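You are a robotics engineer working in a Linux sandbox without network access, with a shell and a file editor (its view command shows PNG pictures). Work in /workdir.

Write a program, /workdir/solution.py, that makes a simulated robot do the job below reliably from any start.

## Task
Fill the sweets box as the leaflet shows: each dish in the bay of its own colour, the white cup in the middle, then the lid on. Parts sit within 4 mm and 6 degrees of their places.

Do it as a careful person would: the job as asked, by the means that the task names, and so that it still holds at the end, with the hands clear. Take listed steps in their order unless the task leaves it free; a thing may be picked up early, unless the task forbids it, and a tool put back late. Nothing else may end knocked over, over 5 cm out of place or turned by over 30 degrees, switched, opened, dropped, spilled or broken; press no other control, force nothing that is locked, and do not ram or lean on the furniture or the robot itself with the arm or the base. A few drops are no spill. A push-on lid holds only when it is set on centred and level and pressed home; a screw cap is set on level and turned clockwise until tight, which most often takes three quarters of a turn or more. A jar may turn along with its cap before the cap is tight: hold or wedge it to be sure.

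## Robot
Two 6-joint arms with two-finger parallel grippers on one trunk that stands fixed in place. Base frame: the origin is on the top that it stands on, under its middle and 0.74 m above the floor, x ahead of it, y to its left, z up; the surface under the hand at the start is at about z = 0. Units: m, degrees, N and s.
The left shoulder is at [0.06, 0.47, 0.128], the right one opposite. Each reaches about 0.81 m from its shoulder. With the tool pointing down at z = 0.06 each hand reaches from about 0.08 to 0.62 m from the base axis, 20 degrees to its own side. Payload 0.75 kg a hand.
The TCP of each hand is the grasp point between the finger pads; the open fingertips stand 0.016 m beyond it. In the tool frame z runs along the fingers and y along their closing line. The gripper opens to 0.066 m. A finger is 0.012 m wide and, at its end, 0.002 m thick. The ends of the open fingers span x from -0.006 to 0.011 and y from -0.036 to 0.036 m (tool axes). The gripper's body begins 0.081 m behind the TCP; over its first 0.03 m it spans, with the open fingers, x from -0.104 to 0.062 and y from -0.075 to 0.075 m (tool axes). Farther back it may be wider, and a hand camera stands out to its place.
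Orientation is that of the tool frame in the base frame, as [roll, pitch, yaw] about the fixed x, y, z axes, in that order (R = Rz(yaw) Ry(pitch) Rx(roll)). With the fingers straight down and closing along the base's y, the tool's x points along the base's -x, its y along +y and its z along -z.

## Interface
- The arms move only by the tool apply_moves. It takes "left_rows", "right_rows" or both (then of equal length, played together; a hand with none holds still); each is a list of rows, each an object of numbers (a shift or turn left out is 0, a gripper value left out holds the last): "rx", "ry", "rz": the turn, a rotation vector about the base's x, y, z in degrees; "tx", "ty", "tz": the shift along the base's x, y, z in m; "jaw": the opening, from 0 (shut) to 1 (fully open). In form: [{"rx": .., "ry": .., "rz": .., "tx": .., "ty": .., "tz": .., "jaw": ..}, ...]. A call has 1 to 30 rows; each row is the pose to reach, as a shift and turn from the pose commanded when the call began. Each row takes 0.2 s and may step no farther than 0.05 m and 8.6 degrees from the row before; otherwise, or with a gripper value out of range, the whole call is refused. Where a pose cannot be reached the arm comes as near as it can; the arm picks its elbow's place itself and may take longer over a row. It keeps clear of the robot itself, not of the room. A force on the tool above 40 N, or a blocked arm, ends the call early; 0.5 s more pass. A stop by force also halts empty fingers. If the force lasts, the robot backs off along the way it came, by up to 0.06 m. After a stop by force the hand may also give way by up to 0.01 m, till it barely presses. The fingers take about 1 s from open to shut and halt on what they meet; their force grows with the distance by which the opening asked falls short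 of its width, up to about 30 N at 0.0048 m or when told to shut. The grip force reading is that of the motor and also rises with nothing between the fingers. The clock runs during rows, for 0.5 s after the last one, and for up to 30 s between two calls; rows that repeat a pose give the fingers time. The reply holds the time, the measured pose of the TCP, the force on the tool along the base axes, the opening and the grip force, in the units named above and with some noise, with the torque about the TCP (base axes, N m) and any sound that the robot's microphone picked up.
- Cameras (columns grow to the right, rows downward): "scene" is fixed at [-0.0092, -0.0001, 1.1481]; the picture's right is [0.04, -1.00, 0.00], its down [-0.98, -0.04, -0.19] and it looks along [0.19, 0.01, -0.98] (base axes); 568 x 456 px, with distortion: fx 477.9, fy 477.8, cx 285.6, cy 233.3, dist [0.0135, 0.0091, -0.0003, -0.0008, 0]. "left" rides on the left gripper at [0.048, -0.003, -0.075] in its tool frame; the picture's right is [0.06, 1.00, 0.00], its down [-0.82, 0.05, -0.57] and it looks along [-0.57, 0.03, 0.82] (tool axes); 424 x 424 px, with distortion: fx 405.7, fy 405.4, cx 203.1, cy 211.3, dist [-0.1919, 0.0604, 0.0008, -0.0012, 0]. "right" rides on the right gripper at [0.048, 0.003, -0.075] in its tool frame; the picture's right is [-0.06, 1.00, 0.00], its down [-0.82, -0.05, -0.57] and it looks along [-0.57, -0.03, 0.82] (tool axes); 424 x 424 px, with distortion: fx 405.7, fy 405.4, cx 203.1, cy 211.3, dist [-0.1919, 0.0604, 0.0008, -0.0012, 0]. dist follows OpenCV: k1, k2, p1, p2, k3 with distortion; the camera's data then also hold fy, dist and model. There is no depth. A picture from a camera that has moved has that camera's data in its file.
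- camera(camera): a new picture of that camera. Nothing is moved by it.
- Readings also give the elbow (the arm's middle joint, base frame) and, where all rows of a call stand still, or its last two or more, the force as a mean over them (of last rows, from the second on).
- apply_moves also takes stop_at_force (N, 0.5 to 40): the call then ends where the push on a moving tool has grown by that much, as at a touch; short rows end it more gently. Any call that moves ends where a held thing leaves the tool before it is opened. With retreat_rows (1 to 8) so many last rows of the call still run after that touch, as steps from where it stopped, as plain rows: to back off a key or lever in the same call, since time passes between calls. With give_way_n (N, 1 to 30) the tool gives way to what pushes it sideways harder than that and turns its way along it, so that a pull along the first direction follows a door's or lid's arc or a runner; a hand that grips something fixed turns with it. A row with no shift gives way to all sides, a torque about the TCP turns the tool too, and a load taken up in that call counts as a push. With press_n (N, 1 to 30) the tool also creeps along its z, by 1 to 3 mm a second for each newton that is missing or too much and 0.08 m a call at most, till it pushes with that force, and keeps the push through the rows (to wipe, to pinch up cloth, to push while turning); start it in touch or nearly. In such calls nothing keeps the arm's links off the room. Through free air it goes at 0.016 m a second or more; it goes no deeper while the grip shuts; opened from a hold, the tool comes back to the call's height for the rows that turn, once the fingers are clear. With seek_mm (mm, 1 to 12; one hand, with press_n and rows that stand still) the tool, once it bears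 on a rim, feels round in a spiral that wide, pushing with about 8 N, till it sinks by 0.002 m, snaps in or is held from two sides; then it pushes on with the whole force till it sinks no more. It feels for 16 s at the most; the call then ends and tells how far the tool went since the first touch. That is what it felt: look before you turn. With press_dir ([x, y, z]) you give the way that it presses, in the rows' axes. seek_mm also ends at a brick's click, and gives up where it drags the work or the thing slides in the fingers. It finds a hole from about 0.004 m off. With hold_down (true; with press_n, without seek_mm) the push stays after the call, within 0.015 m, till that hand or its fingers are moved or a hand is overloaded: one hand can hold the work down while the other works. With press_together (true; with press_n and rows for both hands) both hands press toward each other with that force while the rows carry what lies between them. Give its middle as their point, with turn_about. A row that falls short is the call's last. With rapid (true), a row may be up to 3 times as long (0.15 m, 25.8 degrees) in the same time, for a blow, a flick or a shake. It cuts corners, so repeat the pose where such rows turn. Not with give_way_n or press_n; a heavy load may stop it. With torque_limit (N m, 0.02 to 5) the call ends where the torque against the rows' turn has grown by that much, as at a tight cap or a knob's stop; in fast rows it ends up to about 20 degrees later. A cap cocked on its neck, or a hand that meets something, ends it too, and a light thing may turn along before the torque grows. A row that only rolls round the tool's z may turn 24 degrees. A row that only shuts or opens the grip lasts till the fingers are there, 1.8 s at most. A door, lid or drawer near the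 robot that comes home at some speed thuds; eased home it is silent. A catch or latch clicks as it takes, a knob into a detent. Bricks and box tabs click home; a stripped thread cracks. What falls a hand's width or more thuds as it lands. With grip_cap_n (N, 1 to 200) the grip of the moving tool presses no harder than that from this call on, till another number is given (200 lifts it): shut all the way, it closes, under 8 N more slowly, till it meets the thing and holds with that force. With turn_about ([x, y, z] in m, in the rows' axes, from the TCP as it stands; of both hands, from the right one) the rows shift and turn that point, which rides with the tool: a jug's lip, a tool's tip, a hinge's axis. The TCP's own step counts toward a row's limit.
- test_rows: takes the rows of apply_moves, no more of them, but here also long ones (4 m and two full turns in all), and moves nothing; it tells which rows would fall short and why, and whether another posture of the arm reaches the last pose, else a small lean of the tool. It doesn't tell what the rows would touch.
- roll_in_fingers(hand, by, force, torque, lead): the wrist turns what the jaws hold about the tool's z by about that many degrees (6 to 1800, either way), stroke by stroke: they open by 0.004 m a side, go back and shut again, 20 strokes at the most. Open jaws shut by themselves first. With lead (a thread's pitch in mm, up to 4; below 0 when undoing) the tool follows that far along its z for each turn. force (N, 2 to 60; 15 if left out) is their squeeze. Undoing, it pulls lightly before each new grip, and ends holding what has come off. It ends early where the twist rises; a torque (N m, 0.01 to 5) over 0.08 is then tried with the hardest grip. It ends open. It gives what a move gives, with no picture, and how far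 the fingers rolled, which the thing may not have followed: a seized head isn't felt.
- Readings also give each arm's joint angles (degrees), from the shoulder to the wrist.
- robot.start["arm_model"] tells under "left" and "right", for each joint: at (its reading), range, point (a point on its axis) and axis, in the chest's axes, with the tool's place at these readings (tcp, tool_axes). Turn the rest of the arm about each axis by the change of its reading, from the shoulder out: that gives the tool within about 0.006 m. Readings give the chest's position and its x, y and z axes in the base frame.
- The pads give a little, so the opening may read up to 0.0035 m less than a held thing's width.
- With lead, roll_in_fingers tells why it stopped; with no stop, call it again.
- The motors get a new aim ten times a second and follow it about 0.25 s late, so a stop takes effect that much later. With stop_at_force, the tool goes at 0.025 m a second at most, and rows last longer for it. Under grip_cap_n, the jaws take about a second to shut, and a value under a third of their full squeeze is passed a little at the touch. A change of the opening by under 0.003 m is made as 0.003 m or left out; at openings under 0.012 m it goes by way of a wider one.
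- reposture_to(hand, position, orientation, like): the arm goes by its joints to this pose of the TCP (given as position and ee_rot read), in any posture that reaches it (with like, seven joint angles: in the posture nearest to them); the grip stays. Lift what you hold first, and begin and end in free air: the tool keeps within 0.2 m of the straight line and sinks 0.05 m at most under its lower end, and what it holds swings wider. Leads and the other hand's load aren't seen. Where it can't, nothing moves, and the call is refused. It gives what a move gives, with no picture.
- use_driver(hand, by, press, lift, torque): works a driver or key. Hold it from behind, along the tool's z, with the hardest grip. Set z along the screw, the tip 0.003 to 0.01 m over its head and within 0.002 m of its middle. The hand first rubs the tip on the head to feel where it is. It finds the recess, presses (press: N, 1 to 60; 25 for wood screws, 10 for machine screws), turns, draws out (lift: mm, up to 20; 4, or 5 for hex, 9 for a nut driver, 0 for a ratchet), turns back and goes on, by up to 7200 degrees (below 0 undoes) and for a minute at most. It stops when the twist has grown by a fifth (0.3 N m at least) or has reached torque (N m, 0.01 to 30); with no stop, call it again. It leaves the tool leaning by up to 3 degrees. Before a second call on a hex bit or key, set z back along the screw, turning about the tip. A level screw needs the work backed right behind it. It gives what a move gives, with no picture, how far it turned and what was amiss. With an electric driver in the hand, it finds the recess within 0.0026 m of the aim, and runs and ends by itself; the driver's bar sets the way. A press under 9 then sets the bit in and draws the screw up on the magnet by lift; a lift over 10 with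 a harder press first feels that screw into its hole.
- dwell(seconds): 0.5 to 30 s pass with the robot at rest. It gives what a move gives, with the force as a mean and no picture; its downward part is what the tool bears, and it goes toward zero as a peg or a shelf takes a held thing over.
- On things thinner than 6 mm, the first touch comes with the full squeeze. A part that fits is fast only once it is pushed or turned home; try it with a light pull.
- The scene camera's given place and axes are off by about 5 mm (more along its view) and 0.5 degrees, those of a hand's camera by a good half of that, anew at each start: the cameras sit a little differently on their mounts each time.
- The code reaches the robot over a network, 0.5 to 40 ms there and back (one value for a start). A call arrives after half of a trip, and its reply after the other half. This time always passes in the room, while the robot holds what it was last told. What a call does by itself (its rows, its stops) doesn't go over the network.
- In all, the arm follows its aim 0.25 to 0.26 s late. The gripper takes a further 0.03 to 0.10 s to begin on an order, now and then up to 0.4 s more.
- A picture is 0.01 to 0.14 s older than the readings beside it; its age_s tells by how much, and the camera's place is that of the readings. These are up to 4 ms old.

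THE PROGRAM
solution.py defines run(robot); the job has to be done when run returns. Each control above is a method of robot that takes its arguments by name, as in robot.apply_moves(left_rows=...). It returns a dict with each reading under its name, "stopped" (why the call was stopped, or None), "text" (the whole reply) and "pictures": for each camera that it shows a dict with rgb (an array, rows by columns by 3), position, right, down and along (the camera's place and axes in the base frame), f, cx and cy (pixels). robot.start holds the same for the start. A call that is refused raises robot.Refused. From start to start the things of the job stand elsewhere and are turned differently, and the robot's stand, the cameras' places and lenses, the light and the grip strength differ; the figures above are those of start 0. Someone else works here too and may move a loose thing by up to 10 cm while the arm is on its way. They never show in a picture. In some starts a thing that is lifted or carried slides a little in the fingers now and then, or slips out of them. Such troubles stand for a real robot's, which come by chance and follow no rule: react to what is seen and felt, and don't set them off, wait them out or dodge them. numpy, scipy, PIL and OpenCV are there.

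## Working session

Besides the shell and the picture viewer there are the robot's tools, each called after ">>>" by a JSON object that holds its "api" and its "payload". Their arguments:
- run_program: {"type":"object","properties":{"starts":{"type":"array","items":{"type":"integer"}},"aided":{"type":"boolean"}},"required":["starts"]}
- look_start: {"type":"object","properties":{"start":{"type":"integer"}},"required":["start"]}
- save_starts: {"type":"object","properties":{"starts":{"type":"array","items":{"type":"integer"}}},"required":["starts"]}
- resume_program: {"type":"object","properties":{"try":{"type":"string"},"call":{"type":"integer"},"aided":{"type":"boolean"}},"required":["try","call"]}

Start 0 reads:
time_s: 0.0
left_position: [0.3432, 0.2394, 0.2643]
left_ee_rot: [179.5, -0.6, 179.8]
left_wrist_force: [-0.4, -0.6, 0.0]
left_torque: [-0.01, 0.01, 0.02]
left_width: 0.0659
left_grasp_force: 0.1
left_joint angles: [39.2, 2.1, 0.0, 80.6, 0.0, 98.2, 39.0]
left_elbow: [0.115, 0.4261, 0.4261]
right_position: [0.2855, -0.042, 0.2389]
right_ee_rot: [-179.1, -0.5, -179.7]
right_wrist_force: [-0.3, 0.4, -0.5]
right_torque: [-0.01, 0.03, -0.02]
right_width: 0.0659
right_grasp_force: 0.1
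right_joint angles: [62.2, 29.0, 0.0, 46.1, 0.1, 106.0, 61.9]
right_elbow: [0.1522, -0.295, 0.362]
chest position: [0.0001, -0.0, 0.1279]
chest axes: [[1.0, -0.0002, 0.0], [0.0002, 1.0, 0.0], [0.0, 0.0, 1.0]]
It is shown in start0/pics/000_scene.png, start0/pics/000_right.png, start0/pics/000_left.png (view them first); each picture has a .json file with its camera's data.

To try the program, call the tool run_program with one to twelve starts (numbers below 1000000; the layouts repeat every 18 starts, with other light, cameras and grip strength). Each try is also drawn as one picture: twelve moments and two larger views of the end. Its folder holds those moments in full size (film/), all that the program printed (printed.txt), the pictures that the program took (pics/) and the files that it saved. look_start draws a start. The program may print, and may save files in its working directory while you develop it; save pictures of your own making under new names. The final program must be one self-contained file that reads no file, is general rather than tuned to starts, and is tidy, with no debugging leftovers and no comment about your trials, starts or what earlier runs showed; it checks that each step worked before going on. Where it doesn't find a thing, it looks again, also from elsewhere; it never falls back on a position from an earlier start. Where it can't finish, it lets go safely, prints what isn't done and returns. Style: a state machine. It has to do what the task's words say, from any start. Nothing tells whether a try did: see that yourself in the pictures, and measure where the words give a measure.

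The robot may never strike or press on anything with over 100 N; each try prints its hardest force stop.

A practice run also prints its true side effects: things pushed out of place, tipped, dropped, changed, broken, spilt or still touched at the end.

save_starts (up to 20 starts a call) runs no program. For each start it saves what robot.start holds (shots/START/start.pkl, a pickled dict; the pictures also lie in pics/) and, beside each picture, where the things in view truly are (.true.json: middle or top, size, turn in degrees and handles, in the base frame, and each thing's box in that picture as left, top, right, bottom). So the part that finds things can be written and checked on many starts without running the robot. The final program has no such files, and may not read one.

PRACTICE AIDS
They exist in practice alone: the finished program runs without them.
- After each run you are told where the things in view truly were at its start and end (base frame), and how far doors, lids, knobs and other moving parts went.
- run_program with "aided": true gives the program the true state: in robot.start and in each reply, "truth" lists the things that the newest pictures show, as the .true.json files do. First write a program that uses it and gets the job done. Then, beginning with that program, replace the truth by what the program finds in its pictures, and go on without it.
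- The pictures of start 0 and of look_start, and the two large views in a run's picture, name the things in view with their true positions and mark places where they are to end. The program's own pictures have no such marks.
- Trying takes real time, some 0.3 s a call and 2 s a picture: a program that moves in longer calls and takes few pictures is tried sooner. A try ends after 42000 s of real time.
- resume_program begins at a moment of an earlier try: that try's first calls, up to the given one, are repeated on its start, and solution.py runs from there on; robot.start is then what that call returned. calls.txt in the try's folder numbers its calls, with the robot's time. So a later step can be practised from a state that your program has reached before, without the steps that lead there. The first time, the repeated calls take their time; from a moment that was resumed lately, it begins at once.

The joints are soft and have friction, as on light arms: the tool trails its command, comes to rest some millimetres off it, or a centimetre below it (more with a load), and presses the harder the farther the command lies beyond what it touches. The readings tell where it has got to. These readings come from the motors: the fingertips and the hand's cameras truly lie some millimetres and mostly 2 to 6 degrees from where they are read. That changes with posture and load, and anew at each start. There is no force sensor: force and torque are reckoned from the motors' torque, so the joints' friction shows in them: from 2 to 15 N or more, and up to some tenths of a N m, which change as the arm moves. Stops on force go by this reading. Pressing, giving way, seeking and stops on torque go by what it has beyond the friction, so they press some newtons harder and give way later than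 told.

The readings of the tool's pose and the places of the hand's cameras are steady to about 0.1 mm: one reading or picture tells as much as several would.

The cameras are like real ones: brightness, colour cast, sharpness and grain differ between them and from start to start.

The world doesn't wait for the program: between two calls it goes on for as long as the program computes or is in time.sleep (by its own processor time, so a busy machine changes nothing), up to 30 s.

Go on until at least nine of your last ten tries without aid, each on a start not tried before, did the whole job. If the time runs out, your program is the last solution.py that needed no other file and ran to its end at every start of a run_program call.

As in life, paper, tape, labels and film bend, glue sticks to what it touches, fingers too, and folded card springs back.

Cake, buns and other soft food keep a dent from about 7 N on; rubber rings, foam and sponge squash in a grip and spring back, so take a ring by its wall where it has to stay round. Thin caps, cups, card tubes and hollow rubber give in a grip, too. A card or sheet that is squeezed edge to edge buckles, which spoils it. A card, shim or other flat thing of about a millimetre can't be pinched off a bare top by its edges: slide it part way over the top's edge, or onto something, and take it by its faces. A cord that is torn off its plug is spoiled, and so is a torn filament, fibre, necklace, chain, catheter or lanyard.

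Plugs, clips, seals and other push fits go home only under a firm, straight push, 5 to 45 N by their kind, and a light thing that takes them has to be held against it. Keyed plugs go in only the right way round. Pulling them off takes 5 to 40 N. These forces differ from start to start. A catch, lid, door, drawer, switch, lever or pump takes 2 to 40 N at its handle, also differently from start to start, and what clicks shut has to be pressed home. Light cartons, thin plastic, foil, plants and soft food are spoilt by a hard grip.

```bash
cd /workdir; ls -laR . | head -50; cat start0/pics/*.json; nproc; python -V
```

```text
.:
total 16
drwxr-xr-x  4 agent agent 4096 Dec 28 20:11 .
drwxr-xr-x 22 root  root  4096 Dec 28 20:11 ..
drwxr-xr-x  2 agent agent 4096 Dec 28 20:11 pics
drwxr-xr-x  3 agent agent 4096 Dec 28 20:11 start0

./pics:
total 8
drwxr-xr-x 2 agent agent 4096 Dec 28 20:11 .
drwxr-xr-x 4 agent agent 4096 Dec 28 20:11 ..

./start0:
total 12
drwxr-xr-x 3 agent agent 4096 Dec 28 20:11 .
drwxr-xr-x 4 agent agent 4096 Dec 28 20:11 ..
drwxr-xr-x 2 agent agent 4096 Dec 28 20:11 pics

./start0/pics:
total 860
drwxr-xr-x 2 agent agent   4096 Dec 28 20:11 .
drwxr-xr-x 3 agent agent   4096 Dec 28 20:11 ..
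-rw-r--r-- 1 agent agent    276 Jan  1  1970 000_left.json
-rw-r--r-- 1 agent agent 256603 Jan  1  1970 000_left.png
-rw-r--r-- 1 agent agent    280 Jan  1  1970 000_right.json
-rw-r--r-- 1 agent agent 238302 Jan  1  1970 000_right.png
-rw-r--r-- 1 agent agent    278 Jan  1  1970 000_scene.json
-rw-r--r-- 1 agent agent 356712 Jan  1  1970 000_scene.png
{"position": [0.2962, 0.2355, 0.3401], "right": [-0.0558, 0.9984, 0.0104], "down": [0.8238, 0.0402, 0.5655], "along": [0.564, 0.0401, -0.8247], "f": 405.7, "cx": 203.1, "cy": 211.3, "fy": 405.4, "dist": [-0.1919, 0.0604, 0.0008, -0.0012, 0], "model": "radial", "age_s": 0.014}{"position": [0.2383, -0.0379, 0.3149], "right": [0.0561, 0.9984, -0.0155], "down": [0.8226, -0.0375, 0.5674], "along": [0.5657, -0.0447, -0.8234], "f": 405.7, "cx": 203.1, "cy": 211.3, "fy": 405.4, "dist": [-0.1919, 0.0604, 0.0008, -0.0012, 0], "model": "radial", "age_s": 0.027}{"position": [-0.0092, -0.0001, 1.1481], "right": [0.0374, -0.9993, 0.0], "down": [-0.9805, -0.0367, -0.193], "along": [0.1928, 0.0072, -0.9812], "f": 477.9, "cx": 285.6, "cy": 233.3, "fy": 477.8, "dist": [0.0135, 0.0091, -0.0003, -0.0008, 0], "model": "radial", "age_s": 0.096}2
Python 3.13.15
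```

View /workdir/start0/pics/000_scene.png

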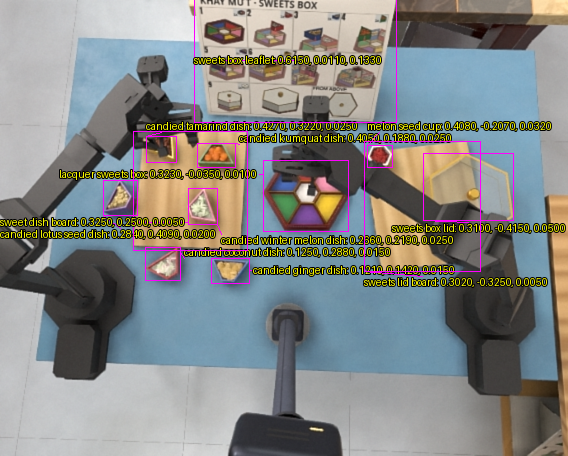

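View /workdir/start0/pics/000_right.png

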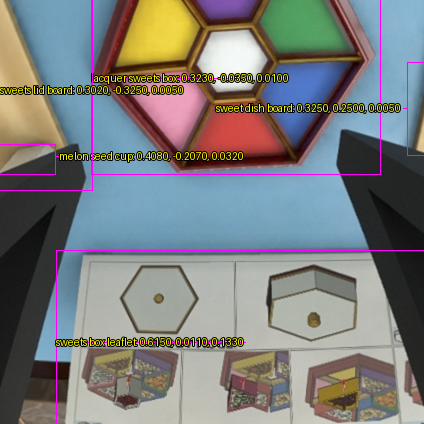

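View /workdir/start0/pics/000_left.png

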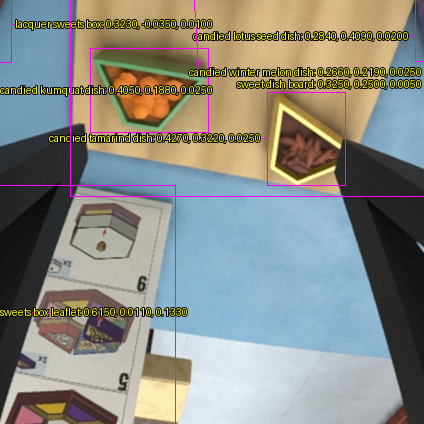

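>>> {"api": "save_starts", "payload": {"starts": [0,1,2,3,4,5,6,7,8,9,10,11,12,13,14,15,16,17]}}

```text
shots/0: start.pkl, pics/000_scene.true.json, pics/000_right.true.json, pics/000_left.true.json
shots/1: start.pkl, pics/000_scene.true.json, pics/000_right.true.json, pics/000_left.true.json
shots/2: start.pkl, pics/000_scene.true.json, pics/000_right.true.json, pics/000_left.true.json
shots/3: start.pkl, pics/000_scene.true.json, pics/000_right.true.json, pics/000_left.true.json
shots/4: start.pkl, pics/000_scene.true.json, pics/000_right.true.json, pics/000_left.true.json
shots/5: start.pkl, pics/000_scene.true.json, pics/000_right.true.json, pics/000_left.true.json
shots/6: start.pkl, pics/000_scene.true.json, pics/000_right.true.json, pics/000_left.true.json
shots/7: start.pkl, pics/000_scene.true.json, pics/000_right.true.json, pics/000_left.true.json
shots/8: start.pkl, pics/000_scene.true.json, pics/000_right.true.json, pics/000_left.true.json
shots/9: start.pkl, pics/000_scene.true.json, pics/000_right.true.json, pics/000_left.true.json
shots/10: start.pkl, pics/000_scene.true.json, pics/000_right.true.json, pics/000_left.true.json
shots/11: start.pkl, pics/000_scene.true.json, pics/000_right.true.json, pics/000_left.true.json
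shots/12: start.pkl, pics/000_scene.true.json, pics/000_right.true.json, pics/000_left.true.json
shots/13: start.pkl, pics/000_scene.true.json, pics/000_right.true.json, pics/000_left.true.json
shots/14: start.pkl, pics/000_scene.true.json, pics/000_right.true.json, pics/000_left.true.json
shots/15: start.pkl, pics/000_scene.true.json, pics/000_right.true.json, pics/000_left.true.json
shots/16: start.pkl, pics/000_scene.true.json, pics/000_right.true.json, pics/000_left.true.json
shots/17: start.pkl, pics/000_scene.true.json, pics/000_right.true.json, pics/000_left.true.json
```

```bash
cd /workdir; ls shots/0 shots/0/pics; cat shots/0/pics/000_scene.true.json; python -c "
import pickle
d=pickle.load(open('shots/0/start.pkl','rb'))
for k,v in d.items():
    if k=='pictures':
        for c,p in v.items(): print(c,{a:(b if a!='rgb' else b.shape) for a,b in p.items()})
    else: print(k,v)
"
```

```text
shots/0:
pics
start.pkl

shots/0/pics:
000_left.json
000_left.png
000_left.true.json
000_right.json
000_right.png
000_right.true.json
000_scene.json
000_scene.png
000_scene.true.json
{"time_s": 0.0, "things": [{"name": "lacquer sweets box", "centre": [0.323, -0.035, 0.01], "size": [0.218, 0.189, 0.02], "yaw": -88.0, "tilt": 0, "foot_top_z": [0.0, 0.02], "box": [263, 160, 348, 231]}, {"name": "candied coconut dish", "centre": [0.125, 0.288, 0.015], "size": [0.088, 0.051, 0.03], "yaw": -54.0, "tilt": 0, "foot_top_z": [0.0, 0.03], "box": [145, 247, 180, 280]}, {"name": "candied ginger dish", "centre": [0.121, 0.142, 0.015], "size": [0.088, 0.051, 0.03], "yaw": -93.0, "tilt": 0, "foot_top_z": [0.0, 0.03], "box": [211, 258, 249, 283]}, {"name": "candied kumquat dish", "centre": [0.405, 0.188, 0.025], "size": [0.088, 0.051, 0.03], "yaw": 90.0, "tilt": 0, "foot_top_z": [0.01, 0.04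], "box": [197, 143, 235, 167]}, {"name": "candied lotus seed dish", "centre": [0.284, 0.409, 0.02], "size": [0.088, 0.051, 0.03], "yaw": -20.0, "tilt": 12, "foot_top_z": [0.0, 0.04], "box": [103, 180, 137, 215]}, {"name": "candied tamarind dish", "centre": [0.427, 0.322, 0.025], "size": [0.088, 0.051, 0.03], "yaw": 68.0, "tilt": 0, "foot_top_z": [0.01, 0.04], "box": [146, 136, 176, 162]}, {"name": "candied winter melon dish", "centre": [0.266, 0.219, 0.025], "size": [0.088, 0.051, 0.03], "yaw": -158.0, "tilt": 0, "foot_top_z": [0.01, 0.04], "box": [188, 188, 217, 224]}, {"name": "melon seed cup", "centre": [0.408, -0.207, 0.032], "size": [0.059, 0.051, 0.043], "yaw": 98.0, "tilt": 0, "foot_top_z": [0.01, 0.053], "box": [367, 145, 392, 167]}, {"name": "sweets box lid", "centre": [0.31, -0.415, 0.05], "size": [0.211, 0.182, 0.079], "yaw": -176.0, "tilt": 0, "foot_top_z": [0.01, 0.089], "box": [423, 153, 513, 220]}, {"name": "sweet dish board", "centre": [0.325, 0.25, 0.005], "size": [0.26, 0.3, 0.01], "yaw": -90.0, "tilt": 0, "foot_top_z": [0.0, 0.01], "box": [133, 131, 247, 250]}, {"name": "sweets box leaflet", "centre": [0.615, 0.011, 0.133], "size": [0.42, 0.193, 0.265], "yaw": -91.0, "tilt": 0, "foot_top_z": [0.0, 0.265], "box": [194, -2, 396, 122]}, {"name": "sweets lid board", "centre": [0.302, -0.325, 0.005], "size": [0.26, 0.3, 0.01], "yaw": -82.0, "tilt": 0, "foot_top_z": [0.0, 0.01], "box": [364, 141, 480, 271]}]}stopped None
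text time_s: 0.0
left_position: [0.3432, 0.2394, 0.2643]
left_ee_rot: [179.5, -0.6, 179.8]
left_wrist_force: [-0.4, -0.6, 0.0]
left_torque: [-0.01, 0.01, 0.02]
left_width: 0.0659
left_grasp_force: 0.1
left_joint angles: [39.2, 2.1, 0.0, 80.6, 0.0, 98.2, 39.0]
left_elbow: [0.115, 0.4261, 0.4261]
right_position: [0.2855, -0.042, 0.2389]
right_ee_rot: [-179.1, -0.5, -179.7]
right_wrist_force: [-0.3, 0.4, -0.5]
right_torque: [-0.01, 0.03, -0.02]
right_width: 0.0659
right_grasp_force: 0.1
right_joint angles: [62.2, 29.0, 0.0, 46.1, 0.1, 106.0, 61.9]
right_elbow: [0.1522, -0.295, 0.362]
chest position: [0.0001, -0.0, 0.1279]
chest axes: [[1.0, -0.0002, 0.0], [0.0002, 1.0, 0.0], [0.0, 0.0, 1.0]]
time_s 0.0
left_position [0.3432, 0.2394, 0.2643]
left_ee_rot [179.5, -0.6, 179.8]
left_wrist_force [-0.4, -0.6, 0.0]
left_torque [-0.01, 0.01, 0.02]
left_width 0.0659
left_grasp_force 0.1
left_joint angles [39.2, 2.1, 0.0, 80.6, 0.0, 98.2, 39.0]
left_elbow [0.115, 0.4261, 0.4261]
right_position [0.2855, -0.042, 0.2389]
right_ee_rot [-179.1, -0.5, -179.7]
right_wrist_force [-0.3, 0.4, -0.5]
right_torque [-0.01, 0.03, -0.02]
right_width 0.0659
right_grasp_force 0.1
right_joint angles [62.2, 29.0, 0.0, 46.1, 0.1, 106.0, 61.9]
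right_elbow [0.1522, -0.295, 0.362]
chest position [0.0001, -0.0, 0.1279]
chest axes [[1.0, -0.0002, 0.0], [0.0002, 1.0, 0.0], [0.0, 0.0, 1.0]]
scene {'position': array([-9.2000e-03, -1.0000e-04,  1.1481e+00]), 'right': array([ 0.0374, -0.9993,  0.    ]), 'down': array([-0.9805, -0.0367, -0.193 ]), 'along': array([ 0.1928,  0.0072, -0.9812]), 'f': 477.9, 'cx': 285.6, 'cy': 233.3, 'fy': 477.8, 'dist': array([ 0.0135,  0.0091, -0.0003, -0.0008,  0.    ]), 'model': 'radial', 'age_s': 0.096, 'rgb': (456, 568, 3)}
right {'position': array([ 0.2383, -0.0379,  0.3149]), 'right': array([ 0.0561,  0.9984, -0.0155]), 'down': array([ 0.8226, -0.0375,  0.5674]), 'along': array([ 0.5657, -0.0447, -0.8234]), 'f': 405.7, 'cx': 203.1, 'cy': 211.3, 'fy': 405.4, 'dist': array([-0.1919,  0.0604,  0.0008, -0.0012,  0.    ]), 'model': 'radial', 'age_s': 0.027, 'rgb': (424, 424, 3)}
left {'position': array([0.2962, 0.2355, 0.3401]), 'right': array([-0.0558,  0.9984,  0.0104]), 'down': array([0.8238, 0.0402, 0.5655]), 'along': array([ 0.564 ,  0.0401, -0.8247]), 'f': 405.7, 'cx': 203.1, 'cy': 211.3, 'fy': 405.4, 'dist': array([-0.1919,  0.0604,  0.0008, -0.0012,  0.    ]), 'model': 'radial', 'age_s': 0.014, 'rgb': (424, 424, 3)}
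arm_model {'left': {'at': [39.18, 2.08, 0.0, 80.58, 0.02, 98.16, 38.96], 'range': [[-175.0, 175.0], [-104.0, 70.0], [0.0, 0.0], [2.0, 178.0], [-175.0, 175.0], [-105.0, 126.0], [-175.0, 175.0]], 'point': [[0.06, 0.47, -0.048], [0.06, 0.47, 0.0], [0.06, 0.47, 0.0], [0.1146, 0.4255, 0.2977], [0.2683, 0.3002, 0.3232], [0.3452, 0.2376, 0.336], [0.344, 0.2385, 0.2313]], 'axis': [[0.0, 0.0, -1.0], [0.6317, 0.7752, 0.0], [0.0, 0.0, 0.0], [0.6317, 0.7752, 0.0], [-0.7689, 0.6265, -0.1277], [0.6317, 0.7752, -0.0004], [0.0114, -0.0088, 0.9999]], 'slides': [False, False, False, False, False, False, False], 'tcp': [0.343, 0.2393, 0.1363], 'tool_axes': [[-0.9999, 0.0029, 0.0106], [0.003, 1.0, 0.0087], [-0.0106, 0.0088, -0.9999]]}, 'right': {'at': [62.2, 29.01, 0.0, 46.08, 0.07, 105.96, 61.89], 'range': [[-175.0, 175.0], [-104.0, 70.0], [0.0, 0.0], [2.0, 178.0], [-175.0, 175.0], [-105.0, 126.0], [-175.0, 175.0]], 'point': [[0.06, -0.47, -0.048], [0.06, -0.47, 0.0], [0.06, -0.47, 0.0], [0.1521, -0.2952, 0.2335], [0.2423, -0.1243, 0.285], [0.2873, -0.0388, 0.3107], [0.2863, -0.0404, 0.206]], 'axis': [[0.0, 0.0, 1.0], [-0.8846, 0.4664, 0.0], [0.0, 0.0, 0.0], [-0.8846, 0.4664, 0.0], [0.4507, 0.8548, 0.2573], [-0.8847, 0.4661, 0.0012], [-0.0096, -0.0157, -0.9998]], 'slides': [False, False, False, False, False, False, False], 'tcp': [0.2855, -0.0419, 0.111], 'tool_axes': [[-1.0, -0.0048, 0.0088], [-0.0049, 0.9999, -0.0156], [-0.0088, -0.0157, -0.9998]]}}
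```

```bash
cd /workdir; python -c "
from PIL import Image
ims=[Image.open(f'shots/{i}/pics/000_scene.png') for i in range(18)]
print([i.size for i in ims])
for k in range(3):
    W=Image.new('RGB',(568*3,456*2))
    for j in range(6):
        W.paste(ims[k*6+j],((j%3)*568,(j//3)*456))
    W.save(f'/tmp/m{k}.png')
ims[0].resize((568*3,456*3),Image.BICUBIC).save('/tmp/s0.png')
"
```

```text
[(568, 456), (568, 456), (568, 456), (568, 456), (568, 456), (568, 456), (568, 456), (568, 456), (568, 456), (568, 456), (568, 456), (568, 456), (568, 456), (568, 456), (568, 456), (568, 456), (568, 456), (568, 456)]
```

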